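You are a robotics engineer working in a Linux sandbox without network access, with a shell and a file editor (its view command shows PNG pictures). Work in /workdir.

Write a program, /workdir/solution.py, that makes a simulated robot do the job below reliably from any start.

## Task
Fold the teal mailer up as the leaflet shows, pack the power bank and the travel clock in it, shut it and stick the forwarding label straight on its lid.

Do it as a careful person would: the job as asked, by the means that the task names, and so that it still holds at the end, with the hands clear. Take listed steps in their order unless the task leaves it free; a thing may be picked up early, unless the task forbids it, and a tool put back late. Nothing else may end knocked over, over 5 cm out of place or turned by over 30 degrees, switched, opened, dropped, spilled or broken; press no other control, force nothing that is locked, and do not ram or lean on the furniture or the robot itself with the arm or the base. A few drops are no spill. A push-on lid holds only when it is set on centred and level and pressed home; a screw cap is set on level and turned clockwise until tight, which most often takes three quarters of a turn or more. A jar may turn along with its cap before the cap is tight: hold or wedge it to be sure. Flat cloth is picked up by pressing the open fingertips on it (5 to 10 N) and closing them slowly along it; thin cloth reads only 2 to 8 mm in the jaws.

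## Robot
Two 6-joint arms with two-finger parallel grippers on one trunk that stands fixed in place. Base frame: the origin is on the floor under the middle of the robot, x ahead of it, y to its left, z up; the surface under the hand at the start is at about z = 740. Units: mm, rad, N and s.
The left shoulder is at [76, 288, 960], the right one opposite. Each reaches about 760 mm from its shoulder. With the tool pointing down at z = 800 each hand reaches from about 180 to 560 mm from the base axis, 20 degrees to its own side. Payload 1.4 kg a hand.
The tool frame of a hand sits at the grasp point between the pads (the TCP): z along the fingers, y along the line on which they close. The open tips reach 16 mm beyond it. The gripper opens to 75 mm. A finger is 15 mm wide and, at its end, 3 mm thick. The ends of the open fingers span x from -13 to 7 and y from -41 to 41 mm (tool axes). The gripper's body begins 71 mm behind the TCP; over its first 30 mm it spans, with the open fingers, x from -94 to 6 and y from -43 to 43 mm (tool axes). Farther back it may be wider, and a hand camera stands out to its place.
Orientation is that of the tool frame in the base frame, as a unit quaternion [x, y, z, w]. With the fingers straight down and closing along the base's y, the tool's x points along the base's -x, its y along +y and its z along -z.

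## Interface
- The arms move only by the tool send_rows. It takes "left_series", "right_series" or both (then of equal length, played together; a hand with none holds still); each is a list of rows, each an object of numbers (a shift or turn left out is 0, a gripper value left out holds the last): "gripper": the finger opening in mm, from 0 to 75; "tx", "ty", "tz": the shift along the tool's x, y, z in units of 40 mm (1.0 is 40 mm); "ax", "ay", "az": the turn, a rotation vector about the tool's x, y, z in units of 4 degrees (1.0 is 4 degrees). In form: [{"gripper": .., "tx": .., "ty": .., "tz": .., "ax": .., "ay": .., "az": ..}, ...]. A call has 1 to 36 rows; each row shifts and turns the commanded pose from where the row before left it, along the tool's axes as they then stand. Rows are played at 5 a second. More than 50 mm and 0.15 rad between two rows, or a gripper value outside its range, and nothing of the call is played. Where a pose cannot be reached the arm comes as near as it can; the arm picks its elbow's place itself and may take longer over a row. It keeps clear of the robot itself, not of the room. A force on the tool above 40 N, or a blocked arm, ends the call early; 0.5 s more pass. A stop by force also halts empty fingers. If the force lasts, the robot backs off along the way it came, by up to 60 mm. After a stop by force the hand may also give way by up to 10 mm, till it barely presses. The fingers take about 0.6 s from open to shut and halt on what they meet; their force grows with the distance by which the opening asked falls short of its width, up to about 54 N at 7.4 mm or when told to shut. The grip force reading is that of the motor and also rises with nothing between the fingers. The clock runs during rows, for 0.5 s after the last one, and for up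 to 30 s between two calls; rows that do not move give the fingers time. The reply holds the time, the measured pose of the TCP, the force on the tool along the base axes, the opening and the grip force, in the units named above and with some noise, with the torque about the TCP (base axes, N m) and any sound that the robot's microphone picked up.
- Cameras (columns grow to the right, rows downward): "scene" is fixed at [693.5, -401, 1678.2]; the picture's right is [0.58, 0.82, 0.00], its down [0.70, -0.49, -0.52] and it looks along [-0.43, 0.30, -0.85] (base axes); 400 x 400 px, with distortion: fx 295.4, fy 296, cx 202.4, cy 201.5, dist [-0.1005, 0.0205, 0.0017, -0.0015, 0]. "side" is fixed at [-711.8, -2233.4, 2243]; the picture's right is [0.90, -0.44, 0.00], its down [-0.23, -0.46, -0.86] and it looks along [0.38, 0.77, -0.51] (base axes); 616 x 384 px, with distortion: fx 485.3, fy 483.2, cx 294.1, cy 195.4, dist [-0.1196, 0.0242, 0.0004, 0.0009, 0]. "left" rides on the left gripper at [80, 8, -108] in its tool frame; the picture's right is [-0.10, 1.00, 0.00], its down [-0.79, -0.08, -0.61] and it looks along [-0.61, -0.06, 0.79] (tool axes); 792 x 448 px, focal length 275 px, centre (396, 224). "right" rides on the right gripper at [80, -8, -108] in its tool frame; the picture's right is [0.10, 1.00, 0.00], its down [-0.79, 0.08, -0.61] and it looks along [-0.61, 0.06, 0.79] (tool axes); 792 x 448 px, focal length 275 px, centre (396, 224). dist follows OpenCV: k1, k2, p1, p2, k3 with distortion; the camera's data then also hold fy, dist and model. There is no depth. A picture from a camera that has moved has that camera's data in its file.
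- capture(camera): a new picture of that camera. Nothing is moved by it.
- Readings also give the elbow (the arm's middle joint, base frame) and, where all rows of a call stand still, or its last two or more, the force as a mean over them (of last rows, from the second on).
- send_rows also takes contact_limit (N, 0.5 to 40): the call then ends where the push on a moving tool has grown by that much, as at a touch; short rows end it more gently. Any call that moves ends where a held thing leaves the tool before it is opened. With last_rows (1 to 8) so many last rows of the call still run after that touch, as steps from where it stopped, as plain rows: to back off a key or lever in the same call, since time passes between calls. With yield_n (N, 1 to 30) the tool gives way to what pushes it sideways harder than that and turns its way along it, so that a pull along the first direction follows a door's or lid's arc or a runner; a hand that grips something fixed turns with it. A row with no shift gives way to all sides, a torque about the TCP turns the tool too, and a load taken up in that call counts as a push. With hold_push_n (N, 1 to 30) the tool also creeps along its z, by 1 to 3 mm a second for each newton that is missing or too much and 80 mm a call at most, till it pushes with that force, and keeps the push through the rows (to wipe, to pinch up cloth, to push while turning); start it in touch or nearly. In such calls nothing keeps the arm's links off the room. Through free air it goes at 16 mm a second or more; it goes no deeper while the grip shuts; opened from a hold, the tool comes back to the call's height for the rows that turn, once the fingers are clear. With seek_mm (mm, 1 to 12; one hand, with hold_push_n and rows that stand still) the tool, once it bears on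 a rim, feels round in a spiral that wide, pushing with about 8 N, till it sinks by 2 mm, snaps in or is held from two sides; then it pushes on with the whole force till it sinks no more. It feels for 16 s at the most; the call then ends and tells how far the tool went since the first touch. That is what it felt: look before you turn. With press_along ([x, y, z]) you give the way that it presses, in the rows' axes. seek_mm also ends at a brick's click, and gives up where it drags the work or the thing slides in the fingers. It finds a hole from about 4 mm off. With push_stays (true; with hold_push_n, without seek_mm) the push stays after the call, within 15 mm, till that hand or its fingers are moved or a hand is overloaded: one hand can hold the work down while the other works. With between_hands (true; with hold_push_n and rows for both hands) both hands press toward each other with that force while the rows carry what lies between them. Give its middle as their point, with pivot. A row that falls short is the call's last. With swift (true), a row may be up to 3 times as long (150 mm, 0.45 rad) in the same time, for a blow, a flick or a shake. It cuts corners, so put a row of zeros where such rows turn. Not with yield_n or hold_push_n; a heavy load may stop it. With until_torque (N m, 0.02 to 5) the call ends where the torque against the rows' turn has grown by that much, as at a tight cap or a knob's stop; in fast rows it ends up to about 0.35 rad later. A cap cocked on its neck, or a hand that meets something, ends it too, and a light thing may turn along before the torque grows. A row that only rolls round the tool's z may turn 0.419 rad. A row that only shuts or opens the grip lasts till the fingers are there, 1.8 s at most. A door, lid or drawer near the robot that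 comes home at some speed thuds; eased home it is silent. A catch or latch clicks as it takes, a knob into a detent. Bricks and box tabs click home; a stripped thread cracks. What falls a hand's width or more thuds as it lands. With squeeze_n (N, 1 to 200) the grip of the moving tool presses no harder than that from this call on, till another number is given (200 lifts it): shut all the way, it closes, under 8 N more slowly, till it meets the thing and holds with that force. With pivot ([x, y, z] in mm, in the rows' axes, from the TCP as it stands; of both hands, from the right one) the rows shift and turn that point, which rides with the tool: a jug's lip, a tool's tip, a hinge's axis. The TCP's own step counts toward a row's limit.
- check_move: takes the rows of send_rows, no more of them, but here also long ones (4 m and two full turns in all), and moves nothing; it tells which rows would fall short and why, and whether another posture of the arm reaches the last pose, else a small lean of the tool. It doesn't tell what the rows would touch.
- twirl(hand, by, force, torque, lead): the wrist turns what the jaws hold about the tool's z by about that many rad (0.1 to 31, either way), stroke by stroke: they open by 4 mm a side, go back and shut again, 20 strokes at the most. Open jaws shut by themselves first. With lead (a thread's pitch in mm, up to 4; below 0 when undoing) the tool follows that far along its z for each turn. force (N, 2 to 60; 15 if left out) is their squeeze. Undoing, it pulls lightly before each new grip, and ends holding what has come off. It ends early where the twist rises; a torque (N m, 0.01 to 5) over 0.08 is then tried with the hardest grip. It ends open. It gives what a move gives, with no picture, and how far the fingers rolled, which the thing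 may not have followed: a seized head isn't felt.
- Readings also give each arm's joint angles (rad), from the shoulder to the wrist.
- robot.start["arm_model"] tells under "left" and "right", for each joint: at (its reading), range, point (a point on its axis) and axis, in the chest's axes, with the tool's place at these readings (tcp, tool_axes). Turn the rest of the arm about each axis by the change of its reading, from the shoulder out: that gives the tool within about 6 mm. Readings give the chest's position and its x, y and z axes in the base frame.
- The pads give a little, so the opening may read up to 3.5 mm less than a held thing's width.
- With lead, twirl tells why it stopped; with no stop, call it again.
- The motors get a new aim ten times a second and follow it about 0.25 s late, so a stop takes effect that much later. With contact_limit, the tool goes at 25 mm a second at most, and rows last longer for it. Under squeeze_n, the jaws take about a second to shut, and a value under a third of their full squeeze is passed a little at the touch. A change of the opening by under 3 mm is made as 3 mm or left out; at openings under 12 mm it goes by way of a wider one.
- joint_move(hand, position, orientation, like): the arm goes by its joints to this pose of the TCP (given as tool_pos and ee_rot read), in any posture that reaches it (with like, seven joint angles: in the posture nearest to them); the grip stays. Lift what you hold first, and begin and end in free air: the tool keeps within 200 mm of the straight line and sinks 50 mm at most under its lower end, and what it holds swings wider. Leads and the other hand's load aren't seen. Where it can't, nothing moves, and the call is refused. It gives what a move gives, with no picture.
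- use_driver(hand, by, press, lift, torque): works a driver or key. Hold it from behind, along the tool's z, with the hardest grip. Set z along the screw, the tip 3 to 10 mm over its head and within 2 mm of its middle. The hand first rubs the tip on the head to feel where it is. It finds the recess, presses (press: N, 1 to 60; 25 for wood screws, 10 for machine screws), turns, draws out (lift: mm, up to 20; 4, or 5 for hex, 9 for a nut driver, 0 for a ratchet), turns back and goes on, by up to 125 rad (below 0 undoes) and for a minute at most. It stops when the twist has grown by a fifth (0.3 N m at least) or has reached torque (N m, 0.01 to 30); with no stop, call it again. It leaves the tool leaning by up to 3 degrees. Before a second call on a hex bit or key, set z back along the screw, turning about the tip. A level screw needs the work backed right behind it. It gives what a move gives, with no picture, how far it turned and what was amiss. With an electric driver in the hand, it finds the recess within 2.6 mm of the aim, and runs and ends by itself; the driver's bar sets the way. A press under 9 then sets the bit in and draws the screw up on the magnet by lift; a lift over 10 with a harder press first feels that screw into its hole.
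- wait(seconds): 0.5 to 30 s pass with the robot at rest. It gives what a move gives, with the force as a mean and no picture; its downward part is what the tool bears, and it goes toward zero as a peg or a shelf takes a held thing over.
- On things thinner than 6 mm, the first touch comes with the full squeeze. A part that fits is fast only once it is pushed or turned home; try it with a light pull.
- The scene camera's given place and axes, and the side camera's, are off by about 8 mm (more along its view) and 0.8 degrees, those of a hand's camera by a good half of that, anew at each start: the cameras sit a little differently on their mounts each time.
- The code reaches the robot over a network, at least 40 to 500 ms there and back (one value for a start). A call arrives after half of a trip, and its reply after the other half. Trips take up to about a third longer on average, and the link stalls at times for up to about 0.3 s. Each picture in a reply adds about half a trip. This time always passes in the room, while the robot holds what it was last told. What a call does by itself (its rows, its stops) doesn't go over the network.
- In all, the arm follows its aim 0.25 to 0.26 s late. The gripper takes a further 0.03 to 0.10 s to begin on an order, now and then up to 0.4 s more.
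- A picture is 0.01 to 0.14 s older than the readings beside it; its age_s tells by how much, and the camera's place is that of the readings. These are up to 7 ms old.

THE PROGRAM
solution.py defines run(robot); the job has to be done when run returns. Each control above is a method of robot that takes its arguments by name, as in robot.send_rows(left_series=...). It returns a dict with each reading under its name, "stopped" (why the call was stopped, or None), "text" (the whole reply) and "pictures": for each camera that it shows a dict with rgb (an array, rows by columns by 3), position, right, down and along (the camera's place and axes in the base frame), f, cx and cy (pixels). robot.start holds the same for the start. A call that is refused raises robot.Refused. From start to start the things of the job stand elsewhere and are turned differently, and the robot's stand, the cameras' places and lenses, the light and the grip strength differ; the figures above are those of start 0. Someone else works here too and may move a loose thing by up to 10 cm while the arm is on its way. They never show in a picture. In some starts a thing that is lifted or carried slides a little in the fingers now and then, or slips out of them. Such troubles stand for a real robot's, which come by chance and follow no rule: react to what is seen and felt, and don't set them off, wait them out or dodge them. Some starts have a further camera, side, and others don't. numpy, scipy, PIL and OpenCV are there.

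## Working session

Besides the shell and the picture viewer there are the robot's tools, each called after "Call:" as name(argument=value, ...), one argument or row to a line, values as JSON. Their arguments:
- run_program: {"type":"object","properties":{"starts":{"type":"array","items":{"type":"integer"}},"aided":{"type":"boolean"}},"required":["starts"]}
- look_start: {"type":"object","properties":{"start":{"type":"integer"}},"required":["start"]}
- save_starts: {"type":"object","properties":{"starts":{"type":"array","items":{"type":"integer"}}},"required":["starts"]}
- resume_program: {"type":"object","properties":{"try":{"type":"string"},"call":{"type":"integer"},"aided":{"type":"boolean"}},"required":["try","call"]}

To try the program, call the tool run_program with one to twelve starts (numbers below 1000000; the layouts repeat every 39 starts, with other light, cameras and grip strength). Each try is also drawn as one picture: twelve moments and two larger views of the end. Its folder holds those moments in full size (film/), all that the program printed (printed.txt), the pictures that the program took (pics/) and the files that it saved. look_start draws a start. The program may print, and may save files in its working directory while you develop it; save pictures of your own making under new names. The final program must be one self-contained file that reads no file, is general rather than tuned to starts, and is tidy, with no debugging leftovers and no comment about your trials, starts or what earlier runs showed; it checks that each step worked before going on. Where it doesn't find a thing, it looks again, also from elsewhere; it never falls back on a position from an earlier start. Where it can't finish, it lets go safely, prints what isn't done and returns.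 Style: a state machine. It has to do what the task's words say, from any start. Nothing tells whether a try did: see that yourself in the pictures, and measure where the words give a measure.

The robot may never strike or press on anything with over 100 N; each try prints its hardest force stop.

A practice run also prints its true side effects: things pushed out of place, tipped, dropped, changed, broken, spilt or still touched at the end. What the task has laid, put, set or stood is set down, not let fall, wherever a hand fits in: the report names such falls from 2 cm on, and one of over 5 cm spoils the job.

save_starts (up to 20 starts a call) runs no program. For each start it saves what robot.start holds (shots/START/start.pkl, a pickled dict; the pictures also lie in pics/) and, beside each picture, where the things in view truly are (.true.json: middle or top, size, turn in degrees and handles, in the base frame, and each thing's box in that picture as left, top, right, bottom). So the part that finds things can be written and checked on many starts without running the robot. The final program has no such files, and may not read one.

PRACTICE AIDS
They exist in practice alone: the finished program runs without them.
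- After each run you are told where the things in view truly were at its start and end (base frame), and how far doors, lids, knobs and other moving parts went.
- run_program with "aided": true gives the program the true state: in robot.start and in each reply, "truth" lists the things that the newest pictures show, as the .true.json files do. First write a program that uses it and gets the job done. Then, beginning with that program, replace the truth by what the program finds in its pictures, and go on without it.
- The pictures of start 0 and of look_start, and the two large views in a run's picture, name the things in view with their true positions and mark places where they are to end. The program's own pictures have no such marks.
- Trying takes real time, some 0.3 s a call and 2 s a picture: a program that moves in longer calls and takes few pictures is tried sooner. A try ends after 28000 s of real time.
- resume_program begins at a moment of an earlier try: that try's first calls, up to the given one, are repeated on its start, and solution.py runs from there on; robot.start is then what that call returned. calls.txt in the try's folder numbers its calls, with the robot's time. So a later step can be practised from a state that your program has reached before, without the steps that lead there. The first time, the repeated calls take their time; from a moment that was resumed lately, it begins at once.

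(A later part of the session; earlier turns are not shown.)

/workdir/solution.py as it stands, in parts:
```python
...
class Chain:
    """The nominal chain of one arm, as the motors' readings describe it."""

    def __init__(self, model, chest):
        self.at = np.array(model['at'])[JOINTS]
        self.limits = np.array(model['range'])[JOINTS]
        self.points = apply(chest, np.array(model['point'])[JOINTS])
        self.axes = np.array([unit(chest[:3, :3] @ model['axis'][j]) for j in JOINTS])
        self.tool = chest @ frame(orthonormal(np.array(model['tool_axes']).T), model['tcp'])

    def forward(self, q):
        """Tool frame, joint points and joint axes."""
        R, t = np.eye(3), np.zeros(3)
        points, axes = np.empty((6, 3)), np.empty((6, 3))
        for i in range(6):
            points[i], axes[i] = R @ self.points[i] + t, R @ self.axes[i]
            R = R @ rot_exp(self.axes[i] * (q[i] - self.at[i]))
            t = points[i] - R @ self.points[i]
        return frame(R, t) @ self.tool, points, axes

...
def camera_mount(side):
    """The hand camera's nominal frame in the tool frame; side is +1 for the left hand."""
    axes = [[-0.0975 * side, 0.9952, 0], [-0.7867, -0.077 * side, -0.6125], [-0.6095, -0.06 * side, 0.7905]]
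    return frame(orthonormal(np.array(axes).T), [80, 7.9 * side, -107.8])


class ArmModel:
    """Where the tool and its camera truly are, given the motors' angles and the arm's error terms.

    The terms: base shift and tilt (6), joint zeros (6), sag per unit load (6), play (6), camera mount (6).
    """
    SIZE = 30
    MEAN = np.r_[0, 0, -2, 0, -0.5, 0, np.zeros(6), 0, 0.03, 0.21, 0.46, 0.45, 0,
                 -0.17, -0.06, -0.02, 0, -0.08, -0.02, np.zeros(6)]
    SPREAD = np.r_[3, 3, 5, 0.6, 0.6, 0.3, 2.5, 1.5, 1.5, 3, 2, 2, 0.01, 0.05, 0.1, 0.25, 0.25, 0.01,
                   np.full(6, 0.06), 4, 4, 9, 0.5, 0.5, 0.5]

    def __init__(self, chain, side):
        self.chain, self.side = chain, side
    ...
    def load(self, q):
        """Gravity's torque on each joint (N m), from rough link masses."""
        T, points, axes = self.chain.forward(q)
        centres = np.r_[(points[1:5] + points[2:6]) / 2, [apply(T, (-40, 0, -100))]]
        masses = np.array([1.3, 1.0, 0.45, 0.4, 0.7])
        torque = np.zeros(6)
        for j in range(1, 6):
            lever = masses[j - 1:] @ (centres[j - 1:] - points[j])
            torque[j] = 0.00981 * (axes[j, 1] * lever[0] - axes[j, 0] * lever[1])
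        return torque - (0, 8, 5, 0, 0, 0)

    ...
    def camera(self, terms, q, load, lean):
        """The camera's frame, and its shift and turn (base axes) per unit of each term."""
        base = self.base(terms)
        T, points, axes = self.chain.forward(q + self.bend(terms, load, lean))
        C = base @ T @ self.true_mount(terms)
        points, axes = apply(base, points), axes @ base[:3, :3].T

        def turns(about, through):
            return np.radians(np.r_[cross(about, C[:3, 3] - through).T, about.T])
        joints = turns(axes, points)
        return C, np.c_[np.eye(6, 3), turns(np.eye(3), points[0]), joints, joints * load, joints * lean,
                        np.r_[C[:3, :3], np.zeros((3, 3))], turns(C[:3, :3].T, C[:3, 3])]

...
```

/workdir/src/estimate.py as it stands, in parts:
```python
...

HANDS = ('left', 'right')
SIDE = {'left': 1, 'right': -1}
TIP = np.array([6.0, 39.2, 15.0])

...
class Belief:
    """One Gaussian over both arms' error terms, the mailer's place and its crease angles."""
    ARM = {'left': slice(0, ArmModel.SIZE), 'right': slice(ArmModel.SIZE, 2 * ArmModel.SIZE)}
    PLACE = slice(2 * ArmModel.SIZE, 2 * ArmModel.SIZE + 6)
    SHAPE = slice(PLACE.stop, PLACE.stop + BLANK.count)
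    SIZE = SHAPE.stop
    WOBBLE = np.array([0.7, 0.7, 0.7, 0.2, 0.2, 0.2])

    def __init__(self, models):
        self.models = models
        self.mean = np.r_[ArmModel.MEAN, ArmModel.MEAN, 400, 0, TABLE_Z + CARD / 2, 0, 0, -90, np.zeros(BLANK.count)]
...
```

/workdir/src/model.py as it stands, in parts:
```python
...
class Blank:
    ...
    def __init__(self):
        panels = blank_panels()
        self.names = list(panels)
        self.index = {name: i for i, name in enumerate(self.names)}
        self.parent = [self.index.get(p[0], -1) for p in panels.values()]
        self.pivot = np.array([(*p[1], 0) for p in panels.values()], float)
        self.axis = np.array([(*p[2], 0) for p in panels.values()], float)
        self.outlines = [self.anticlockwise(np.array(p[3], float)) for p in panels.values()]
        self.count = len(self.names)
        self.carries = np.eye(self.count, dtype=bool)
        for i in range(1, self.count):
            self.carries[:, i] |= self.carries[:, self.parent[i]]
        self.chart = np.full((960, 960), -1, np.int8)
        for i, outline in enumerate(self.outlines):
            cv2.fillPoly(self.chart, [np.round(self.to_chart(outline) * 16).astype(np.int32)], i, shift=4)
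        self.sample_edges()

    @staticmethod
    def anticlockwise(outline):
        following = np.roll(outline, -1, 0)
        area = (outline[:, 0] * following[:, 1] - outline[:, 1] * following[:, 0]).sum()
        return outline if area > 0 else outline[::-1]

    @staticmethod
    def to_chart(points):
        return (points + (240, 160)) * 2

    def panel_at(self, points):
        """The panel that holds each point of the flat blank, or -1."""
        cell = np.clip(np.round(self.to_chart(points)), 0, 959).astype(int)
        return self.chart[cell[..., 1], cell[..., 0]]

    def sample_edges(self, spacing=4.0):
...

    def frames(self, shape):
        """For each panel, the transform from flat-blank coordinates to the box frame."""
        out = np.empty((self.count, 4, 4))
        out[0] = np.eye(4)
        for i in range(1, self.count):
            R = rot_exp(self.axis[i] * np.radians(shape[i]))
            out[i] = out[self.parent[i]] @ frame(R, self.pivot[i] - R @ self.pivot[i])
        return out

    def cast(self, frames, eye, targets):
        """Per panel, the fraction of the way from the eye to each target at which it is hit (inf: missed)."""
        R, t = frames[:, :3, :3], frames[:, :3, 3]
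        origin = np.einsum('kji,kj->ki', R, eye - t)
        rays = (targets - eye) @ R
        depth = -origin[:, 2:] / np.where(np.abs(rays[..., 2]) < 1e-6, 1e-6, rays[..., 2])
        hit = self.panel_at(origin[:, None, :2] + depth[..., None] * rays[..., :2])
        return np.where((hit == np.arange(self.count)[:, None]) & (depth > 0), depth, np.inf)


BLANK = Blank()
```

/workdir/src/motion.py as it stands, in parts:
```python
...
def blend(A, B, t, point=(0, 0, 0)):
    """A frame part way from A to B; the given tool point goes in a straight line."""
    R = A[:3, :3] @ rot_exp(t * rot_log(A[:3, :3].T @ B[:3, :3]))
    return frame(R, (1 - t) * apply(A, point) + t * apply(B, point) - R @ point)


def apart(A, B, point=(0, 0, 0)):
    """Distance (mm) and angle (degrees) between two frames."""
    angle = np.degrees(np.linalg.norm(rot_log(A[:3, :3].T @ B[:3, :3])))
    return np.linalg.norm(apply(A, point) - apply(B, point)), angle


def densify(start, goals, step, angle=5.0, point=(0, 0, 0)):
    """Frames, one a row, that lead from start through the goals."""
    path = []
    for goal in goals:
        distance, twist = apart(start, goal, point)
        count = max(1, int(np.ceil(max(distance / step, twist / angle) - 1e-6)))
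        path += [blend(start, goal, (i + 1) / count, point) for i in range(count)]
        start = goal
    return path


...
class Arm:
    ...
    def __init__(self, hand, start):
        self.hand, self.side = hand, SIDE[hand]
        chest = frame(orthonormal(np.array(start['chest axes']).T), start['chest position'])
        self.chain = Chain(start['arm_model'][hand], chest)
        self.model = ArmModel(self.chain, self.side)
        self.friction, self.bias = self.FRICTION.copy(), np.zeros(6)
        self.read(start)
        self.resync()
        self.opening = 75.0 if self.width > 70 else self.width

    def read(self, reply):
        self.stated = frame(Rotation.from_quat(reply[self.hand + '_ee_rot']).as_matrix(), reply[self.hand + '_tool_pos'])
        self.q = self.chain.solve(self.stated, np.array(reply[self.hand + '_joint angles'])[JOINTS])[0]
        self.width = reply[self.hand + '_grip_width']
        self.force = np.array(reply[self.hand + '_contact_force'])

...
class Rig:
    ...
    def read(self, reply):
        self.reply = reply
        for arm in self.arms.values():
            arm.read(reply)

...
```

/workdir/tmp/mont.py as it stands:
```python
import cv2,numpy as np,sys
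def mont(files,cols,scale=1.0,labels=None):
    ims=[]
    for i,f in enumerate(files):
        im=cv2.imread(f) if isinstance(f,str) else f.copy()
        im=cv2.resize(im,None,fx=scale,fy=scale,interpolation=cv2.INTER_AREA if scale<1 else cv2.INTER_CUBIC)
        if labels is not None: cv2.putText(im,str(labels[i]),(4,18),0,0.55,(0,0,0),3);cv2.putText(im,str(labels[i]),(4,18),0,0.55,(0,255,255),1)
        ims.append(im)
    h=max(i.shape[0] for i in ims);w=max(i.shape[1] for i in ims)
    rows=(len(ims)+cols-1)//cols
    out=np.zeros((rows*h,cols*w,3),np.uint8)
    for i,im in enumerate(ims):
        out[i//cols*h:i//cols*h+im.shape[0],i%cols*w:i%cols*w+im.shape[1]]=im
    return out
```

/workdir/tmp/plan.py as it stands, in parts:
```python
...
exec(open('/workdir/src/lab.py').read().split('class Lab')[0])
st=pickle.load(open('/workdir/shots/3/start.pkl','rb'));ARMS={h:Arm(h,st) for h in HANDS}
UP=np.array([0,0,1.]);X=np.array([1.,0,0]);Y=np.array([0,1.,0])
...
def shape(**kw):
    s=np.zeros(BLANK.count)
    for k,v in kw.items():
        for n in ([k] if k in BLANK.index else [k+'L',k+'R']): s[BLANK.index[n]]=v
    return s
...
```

```bash
cd /workdir && mkdir -p old && cp -r src old/src1 && cp tmp/plan.py tmp/lib.py old/ && cat > src/geom.py <<'E'
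import itertools

import cv2
import numpy as np
from scipy.sparse import csgraph, csr_matrix
from scipy.spatial.transform import Rotation

TABLE_Z = 740.0
CARD = 2.8
HANDS = ('left', 'right')
SIDE = {'left': 1, 'right': -1}
OTHER = {'left': 'right', 'right': 'left'}
X, Y, UP = np.eye(3)


class Setback(Exception):
    """A step did not come out as it should."""


# ---------------------------------------------------------------- frames (4 x 4, singly or stacked)

def unit(v):
    v = np.asarray(v, float)
    return v / np.linalg.norm(v, axis=-1, keepdims=True)


def cross(a, b):
    a, b = np.asarray(a, float), np.asarray(b, float)
    return a[..., [1, 2, 0]] * b[..., [2, 0, 1]] - a[..., [2, 0, 1]] * b[..., [1, 2, 0]]


def turn(axis, degrees):
    """Rotation matrices about axes."""
    skew = cross(np.eye(3), unit(axis)[..., None, :])
    angle = np.radians(degrees)[..., None, None]
    return np.eye(3) + np.sin(angle) * skew + (1 - np.cos(angle)) * (skew @ skew)


def rot_x(degrees):
    return turn(X, degrees)


def rot_y(degrees):
    return turn(Y, degrees)


def rot_z(degrees):
    return turn(UP, degrees)


def rot_exp(vector):
    return cv2.Rodrigues(np.asarray(vector, float))[0]


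def rot_log(matrix):
    return Rotation.from_matrix(matrix).as_rotvec()


def frame(rotation=None, origin=(0, 0, 0)):
    rotation, origin = np.eye(3) if rotation is None else rotation, np.asarray(origin, float)
    T = np.zeros(np.broadcast_shapes(rotation.shape[:-2], origin.shape[:-1]) + (4, 4))
    T[..., :3, :3], T[..., :3, 3], T[..., 3, 3] = rotation, origin, 1
    return T


def rotate(R, vectors):
    return (R @ np.asarray(vectors, float)[..., None])[..., 0]


def inverse(T):
    R = np.swapaxes(T[..., :3, :3], -1, -2)
    return frame(R, -rotate(R, T[..., :3, 3]))


def apply(T, points):
    if T.ndim == 2:
        return np.asarray(points, float) @ T[:3, :3].T + T[:3, 3]
    return rotate(T[..., :3, :3], points) + T[..., :3, 3]


def placed(R, place, point):
    """The frame with axes R that has its own point at a given place."""
    return frame(R, np.asarray(place, float) - rotate(R, point))


def pointing(along, camera_side):
    """Tool axes with the fingers along one direction and the camera toward another."""
    z = unit(along)
    y = unit(cross(z, camera_side))
    return np.stack(np.broadcast_arrays(cross(y, z), y, z), -1)


def vectors(x, y, z):
    return np.stack(np.broadcast_arrays(x, y, z), -1).astype(float)


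def sin(degrees):
    return np.sin(np.radians(degrees))


def cos(degrees):
    return np.cos(np.radians(degrees))


def heading(vector):
    return np.degrees(np.arctan2(vector[..., 1], vector[..., 0]))


def wrap(degrees):
    return (degrees + 180.0) % 360.0 - 180.0


def orthonormal(matrix):
    u, _, vt = np.linalg.svd(matrix)
    return u @ vt


def blend(A, B, t, point=(0, 0, 0)):
    """A frame part way from A to B; the given tool point goes in a straight line."""
    R = A[:3, :3] @ rot_exp(t * rot_log(A[:3, :3].T @ B[:3, :3]))
    return placed(R, (1 - t) * apply(A, point) + t * apply(B, point), point)


def apart(A, B, point=(0, 0, 0)):
    """Distance (mm) and angle (degrees) between two frames."""
    angle = np.degrees(np.linalg.norm(rot_log(A[:3, :3].T @ B[:3, :3])))
    return np.linalg.norm(apply(A, point) - apply(B, point)), angle


def densify(start, goals, step, angle=5.0, point=(0, 0, 0)):
    """Frames, one a row, that lead from start through the goals."""
    path = []
    for goal in goals:
        distance, twist = apart(start, goal, point)
        count = max(1, int(np.ceil(max(distance / step, twist / angle) - 1e-6)))
        path += [blend(start, goal, (i + 1) / count, point) for i in range(count)]
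        start = goal
    return np.array(path)
E
cat > src/kin.py <<'E'


# ---------------------------------------------------------------- arm kinematics

JOINTS = [0, 1, 3, 4, 5, 6]
DOWN = np.diag([-1.0, 1.0, -1.0])
WRIST = np.array([-43.9, 0.0, -166.0])


class Chain:
    """The nominal chain of one arm, as the motors' readings describe it."""
    SHOULDER, UPPER, FOREARM, CROOK, KNUCKLE = 20.0, 264.0, 244.9, 60.0, 74.1

    def __init__(self, model, chest, side):
        self.side = side
        self.at = np.array(model['at'])[JOINTS]
        self.limits = np.array(model['range'])[JOINTS]
        self.points = apply(chest, np.array(model['point'])[JOINTS])
        self.axes = unit(np.array(model['axis'])[JOINTS] @ chest[:3, :3].T)
        self.tool = chest @ frame(orthonormal(np.array(model['tool_axes']).T), model['tcp'])
        self.foot = np.r_[self.points[0, :2], self.points[1, 2]]

    def forward(self, q):
        """Tool frame, joint points and joint axes."""
        turns = turn(self.axes, np.degrees(q - self.at))
        R, t = np.eye(3), np.zeros(3)
        points, axes = np.empty((2,) + q.shape + (3,))
        for i in range(6):
            points[..., i, :], axes[..., i, :] = R @ self.points[i] + t, R @ self.axes[i]
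            R = R @ turns[..., i, :, :]
            t = points[..., i, :] - R @ self.points[i]
        return frame(R, t) @ self.tool, points, axes

    def guess(self, goal):
        """Joint angles for tool frames in closed form, and how far the arm could still stretch (mm)."""
        x, z = goal[..., :3, 0], goal[..., :3, 2]
        wrist = apply(goal, WRIST) - self.foot
        swing = heading(wrist)
        radial, lateral = vectors(cos(swing), sin(swing), 0), vectors(-sin(swing), cos(swing), 0)
        pitch = np.arctan2((z * radial).sum(-1), z[..., 2]) % (2 * np.pi)
        tilt = np.arcsin(np.clip((z * lateral).sum(-1), -1, 1))
        out = (wrist * radial).sum(-1) - self.SHOULDER - self.KNUCKLE * np.sin(pitch)
        up = wrist[..., 2] - self.KNUCKLE * np.cos(pitch)
        span, lower = np.hypot(out, up), np.hypot(self.FOREARM, self.CROOK)
        elbow = np.arccos(np.clip((span ** 2 - self.UPPER ** 2 - lower ** 2) / (2 * self.UPPER * lower), -1, 1))
        shoulder = np.arctan2(out, up) - np.arctan2(lower * np.sin(elbow), self.UPPER + lower * np.cos(elbow))
        elbow = elbow + np.arctan2(self.CROOK, self.FOREARM)
        unrolled = np.cos(pitch)[..., None] * radial - np.sin(pitch)[..., None] * UP
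        roll = np.arctan2((cross(unrolled, x) * z).sum(-1), (unrolled * x).sum(-1))
        q = [-self.side * np.radians(swing), shoulder, elbow, pitch - shoulder - elbow,
             np.pi / 2 + self.side * tilt, -self.side * roll]
        return np.stack(q, -1), self.UPPER + lower - span

    def refine(self, goal, q):
        """Joint angles for tool frames, from angles that are nearly right."""
        for _ in range(3):
            T, points, axes = self.forward(q)
            twist = cross(np.swapaxes(T[..., :3, :3], -1, -2), np.swapaxes(goal[..., :3, :3], -1, -2)).sum(-2) / 2
            error = np.concatenate([goal[..., :3, 3] - T[..., :3, 3], 200 * twist], -1)
            J = np.concatenate([cross(axes, T[..., None, :3, 3] - points), 200 * axes], -1)
            q = q + np.linalg.solve(J @ np.swapaxes(J, -1, -2) + 20 * np.eye(6), J @ error[..., None])[..., 0]
        return q


def camera_mount(side):
    """The hand camera's nominal frame in the tool frame; side is +1 for the left hand."""
    axes = [[-0.0975 * side, 0.9952, 0], [-0.7867, -0.077 * side, -0.6125], [-0.6095, -0.06 * side, 0.7905]]
    return frame(orthonormal(np.array(axes).T), [80, 7.9 * side, -107.8])


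class ArmModel:
    """Where the tool and its camera truly are, given the motors' angles and the arm's error terms.

    The terms: base shift and tilt (6), joint zeros (6), sag per unit load (6), play (6), camera mount (6).
    """
    SIZE = 30
    MEAN = np.r_[0, 0, -2, 0, -0.5, 0, np.zeros(6), 0, 0.03, 0.21, 0.46, 0.45, 0,
                 -0.17, -0.06, -0.02, 0, -0.08, -0.02, np.zeros(6)]
    SPREAD = np.r_[3, 3, 5, 0.6, 0.6, 0.3, 2.5, 1.5, 1.5, 3, 2, 2, 0.01, 0.05, 0.1, 0.25, 0.25, 0.01,
                   np.full(6, 0.06), 4, 4, 9, 0.5, 0.5, 0.5]
    MASSES = np.triu(np.tile([1.3, 1.0, 0.45, 0.4, 0.7], (6, 1)), -1)
    SHUNNED = np.array([0, 0, 0, 0, 6, 0])

    def __init__(self, chain):
        self.chain = chain
        self.mount = camera_mount(chain.side)
        self.terms = self.MEAN.copy()

    def load(self, q):
        """Gravity's torque on each joint (N m), from rough link masses."""
        T, points, axes = self.chain.forward(q)
        hand = apply(T, (-40, 0, -100))[..., None, :]
        centres = np.concatenate([(points[..., 1:5, :] + points[..., 2:6, :]) / 2, hand], -2)
        lever = self.MASSES @ centres - self.MASSES.sum(1)[:, None] * points
        return 0.00981 * cross(lever, axes)[..., 2] - (0, 8, 5, 0, 0, 0)

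    def base(self, terms):
        return placed(rot_exp(np.radians(terms[3:6])), self.chain.points[0] + terms[:3], self.chain.points[0])

    def bend(self, terms, load, lean):
        return np.radians(terms[6:12] + terms[12:18] * load + terms[18:24] * lean)

    def links(self, q, lean=0.0):
        """The true tool frame, joint points and joint axes."""
        base = self.base(self.terms)
        T, points, axes = self.chain.forward(q + self.bend(self.terms, self.load(q), lean))
        return base @ T, apply(base, points), axes @ base[:3, :3].T

    def true_mount(self, terms):
        return self.mount @ frame(rot_exp(np.radians(terms[27:30])), terms[24:27])

    def camera(self, terms, q, load, lean):
        """The camera's frame, and its shift and turn (base axes) per unit of each term."""
        base = self.base(terms)
        T, points, axes = self.chain.forward(q + self.bend(terms, load, lean))
        C = base @ T @ self.true_mount(terms)
        points, axes = apply(base, points), axes @ base[:3, :3].T

        def turns(about, through):
            return np.radians(np.r_[cross(about, C[:3, 3] - through).T, about.T])
        joints = turns(axes, points)
        return C, np.c_[np.eye(6, 3), turns(np.eye(3), points[0]), joints, joints * load, joints * lean,
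                        np.r_[C[:3, :3], np.zeros((3, 3))], turns(C[:3, :3].T, C[:3, 3])]

    def solve(self, goal, exact=True):
        """Motor angles that bring the tool truly to these frames, and the margin to the arm's limits (degrees)."""
        goal = inverse(self.base(self.terms)) @ goal
        links, stretch = self.chain.guess(goal)
        q = links - self.bend(self.terms, 0.0, 0.0)
        if exact:
            q = self.chain.refine(goal, links) - self.bend(self.terms, self.load(q), 0.0)
        spare = np.degrees(np.minimum(q - self.chain.limits[:, 0], self.chain.limits[:, 1] - q)) - self.SHUNNED
        return q, np.minimum(spare.min(-1), (stretch - 8) / 2)
E
python3 - <<'E'
import re
s=open('/workdir/src/estimate.py').read()
s=s.replace("HANDS = ('left', 'right')\nSIDE = {'left': 1, 'right': -1}\n","")
open('/workdir/src/estimate.py','w').write(s)
s=open('/workdir/src/model.py').read()
old=s[s.index("    def frames(self, shape):"):s.index("    def cast(")]
new='''    def frames(self, shape):
        """For each panel, the transform from flat-blank coordinates to the box frame."""
        out = placed(turn(self.axis, shape), self.pivot, self.pivot)
        out[..., 0, :, :] = np.eye(4)
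        for i in range(1, self.count):
            out[..., i, :, :] = out[..., self.parent[i], :, :] @ out[..., i, :, :]
        return out

    def changed(self, shape, **angles):
        """A shape, or a series of them, with some creases at other angles."""
        out = np.tile(shape, np.broadcast_shapes(*map(np.shape, angles.values())) + (1,))
        for name, angle in angles.items():
            out[..., self.index[name]] = angle
        return out

    def crease(self, name, shape):
        """A panel's crease as a frame: x out along the unfolded panel, z the way it folds."""
        i = self.index[name]
        axes = np.c_[cross(UP, self.axis[i]), -self.axis[i], UP]
        return self.frames(shape)[self.parent[i]] @ frame(axes, self.pivot[i])

    def gaps(self, frames, points):
        """Distance from points (.., n, 3) to each panel (.., panel, n)."""
        local = (points[..., None, :, :] - frames[..., None, :3, 3]) @ frames[..., :3, :3]
        cell = np.clip(np.round(local[..., :2] + (350, 280)), 0, 699).astype(int)
        beside = self.distances[np.arange(self.count)[:, None], cell[..., 1], cell[..., 0]]
        return np.hypot(beside, local[..., 2]) - CARD / 2

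'''
s=s.replace(old,new)
s=s.replace("""        self.sample_edges()
""","""        self.distances = np.array([self.distance_map(outline) for outline in self.outlines])
        self.sample_edges()
""")
s=s.replace("""    @staticmethod
    def to_chart(""","""    @staticmethod
    def distance_map(outline):
        image = np.ones((700, 700), np.uint8)
        cv2.fillPoly(image, [np.round((outline + (350, 280)) * 16).astype(np.int32)], 0, shift=4)
        return cv2.distanceTransform(image, cv2.DIST_L2, 5)

    @staticmethod
    def to_chart(""")
open('/workdir/src/model.py','w').write(s)
E
cat > src/body.py <<'E'


# ---------------------------------------------------------------- the arms' bulk, as balls

class Bulk:
    """Balls that cover an arm: the two fingers, the hand with its camera, the wrist, forearm and upper arm."""
    FINGER = np.array([(-2, 1.5, 13, 3), (3, 1.5, 13, 3), (-8, 3, 4, 4.5), (2, 3, 4, 4.5), (-17, 4, -7, 6), (-7, 4, -7, 6),
                       (3, 4, -7, 6), (-28, 6, -21, 8), (-13, 6, -21, 8), (3, 6, -21, 8), (-42, 8, -37, 10),
                       (-20, 8, -37, 10), (3, 9, -37, 11), (-80, 10, -55, 12), (-58, 10, -52, 13), (-36, 10, -54, 13),
                       (-15, 10, -54, 13), (4, 10, -54, 13)])
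    PALM = np.array([(x, y, -77, 17) for x in (-82, -55, -30, -6) for y in (-30, 0, 30)]
                    + [(-44, 0, z, 31) for z in (-105, -130, -155, -180)] + [(-83, 0, -98, 16)]
                    + [(x, 0, -123, 6) for x in (-5, 8, 21, 34, 47, 60)] + [(83, 0, -120, 21)])
    HAND = np.r_[FINGER, FINGER * (1, -1, 1, 1), PALM]
    FINGERS = 2 * len(FINGER)
    SPREAD = np.r_[np.repeat([0.5, -0.5], len(FINGER)), np.zeros(len(PALM))][:, None] * Y
    RADII = np.r_[HAND[:, 3], 36, 38, 32, 38, 38, np.full(7, 36), np.full(5, 48)]
    LOWER = len(RADII) - 12
    AT_WORK = np.r_[np.maximum(0, 16 + 0.17 * (HAND[:, 2] - 16)), np.zeros(len(RADII) - len(HAND))]
    LARGE = np.flatnonzero(RADII >= 6)

    @classmethod
    def centres(cls, model, q, opening):
        T, points, axes = model.links(q)
        local = cls.HAND[:, :3] + np.asarray(opening, float)[..., None, None] * cls.SPREAD
        shoulder, elbow, knuckle, motor = (points[..., [i], :] for i in (1, 2, 3, 4))
        wrist, hinge = apply(T, WRIST)[..., None, :], axes[..., [3], :]
        crook = elbow + 60 * unit(cross(hinge, elbow - knuckle) + 0.245 * (knuckle - elbow))
        return np.concatenate([
            local @ np.swapaxes(T[..., :3, :3], -1, -2) + T[..., None, :3, 3],
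            wrist + np.c_[[45, 72]] * unit(motor - wrist), (knuckle + motor) / 2, knuckle + np.c_[[15, -15]] * hinge,
            crook + np.c_[np.linspace(0, 0.86, 7)] * (knuckle - crook),
            shoulder + np.c_[np.linspace(0.2, 1, 5)] * (elbow - shoulder)], -2)

    @classmethod
    def between(cls, a, b):
        """The gap from each ball of an arm (.., ball, 3) to another arm in any of its poses."""
        b = b[..., cls.LARGE, :].reshape(-1, 3)
        squared = (a ** 2).sum(-1)[..., None] + (b ** 2).sum(-1) - 2 * a @ b.T
        radii = np.resize(cls.RADII[cls.LARGE], len(b))
        return (np.sqrt(np.maximum(squared, 0)) - radii).min(-1) - cls.RADII


class Block:
    """A thing in the way, as a box with a frame and half sizes."""

    def __init__(self, pose, half):
        self.pose, self.half = pose, np.array(half, float)

    def gaps(self, points):
        return np.linalg.norm(np.maximum(np.abs(apply(inverse(self.pose), points)) - self.half, 0), axis=-1)


STAND = Block(frame(None, (0, 0, 805)), (156, 417, 45))
E
cat > tmp/lib.py <<'E'
import sys,glob,pickle,json,os
PARTS=open('/workdir/PARTS').read().split()
for p in PARTS: exec(compile(open(f'/workdir/src/{p}.py').read(),p+'.py','exec'))
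np.set_printoptions(precision=1,suppress=True,linewidth=200)
from mont import mont
E
sed -n '/^def readlog/,$p' old/lib.py >> tmp/lib.py
echo "geom kin model edges estimate body" > PARTS
cd tmp && python3 - <<'E'
from lib import *
import time
st=pickle.load(open('/workdir/shots/3/start.pkl','rb'))
O={}
for p in('geom','kin','body'): exec(open(f'/workdir/old/src1/{p}.py').read(),O)
chest=frame(orthonormal(np.array(st['chest axes']).T),st['chest position'])
rng=np.random.default_rng(0)
for h in HANDS:
    c=Chain(st['arm_model'][h],chest,SIDE[h]);m=ArmModel(c);oc=O['Chain'](st['arm_model'][h],chest);om=O['ArmModel'](oc,SIDE[h])
    q=rng.uniform([-1,0,.8,-1,.3,-2],[1,1,2,1.4,2.8,2],(1000,6))
    print(abs(c.forward(q)[0][5]-oc.forward(q[5])[0]).max(),abs(m.load(q)[5]-om.load(q[5])).max(),abs(m.load(q[5])-om.load(q[5])).max())
    t=time.time();T=m.links(q)[0];q2,mg=m.solve(T);print(time.time()-t,np.percentile(np.degrees(abs(q2-q)).max(1)[mg>0],[50,90,100]).round(3).tolist(),(mg>0).mean())
    m.terms[:]=0
    t=time.time();b=Bulk.centres(m,q,30);print(time.time()-t,abs(b[5]-O['balls'](oc,q[5],30)[:,:3]).max(),Bulk.centres(m,q[0],30).shape)
    t=time.time();g=BLANK.gaps(BLANK.frames(np.zeros(17)),b);print(time.time()-t,g.shape)
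    t=time.time();g=Bulk.between(b,b[0]);print(time.time()-t,g.shape)
print(BLANK.crease('front',np.zeros(17)),BLANK.frames(BLANK.changed(np.zeros(17),front=[0,90]))[1,1])
E
```

```text
6.821210263296962e-13 1.7763568394002505e-15 1.7763568394002505e-15
0.04436087608337402 [0.003, 0.006, 0.017] 0.999
0.01665186882019043 6.821210263296962e-13 (77, 3)
0.6259465217590332 (1000, 17, 77)
0.7325453758239746 (1000, 77)
4.547473508864641e-13 5.329070518200751e-15 5.329070518200751e-15
0.044120073318481445 [0.003, 0.006, 0.016] 1.0
0.015874624252319336 5.115907697472721e-13 (77, 3)
0.14227867126464844 (1000, 17, 77)
0.10422158241271973 (1000, 77)
[[  0.    1.    0.    0. ]
 [ -1.    0.    0.  -56.5]
 [  0.    0.    1.    0. ]
 [  0.    0.    0.    1. ]] [[  1.    0.    0.    0. ]
 [  0.    0.    1.  -56.5]
 [  0.   -1.    0.  -56.5]
 [  0.    0.    0.    1. ]]
```

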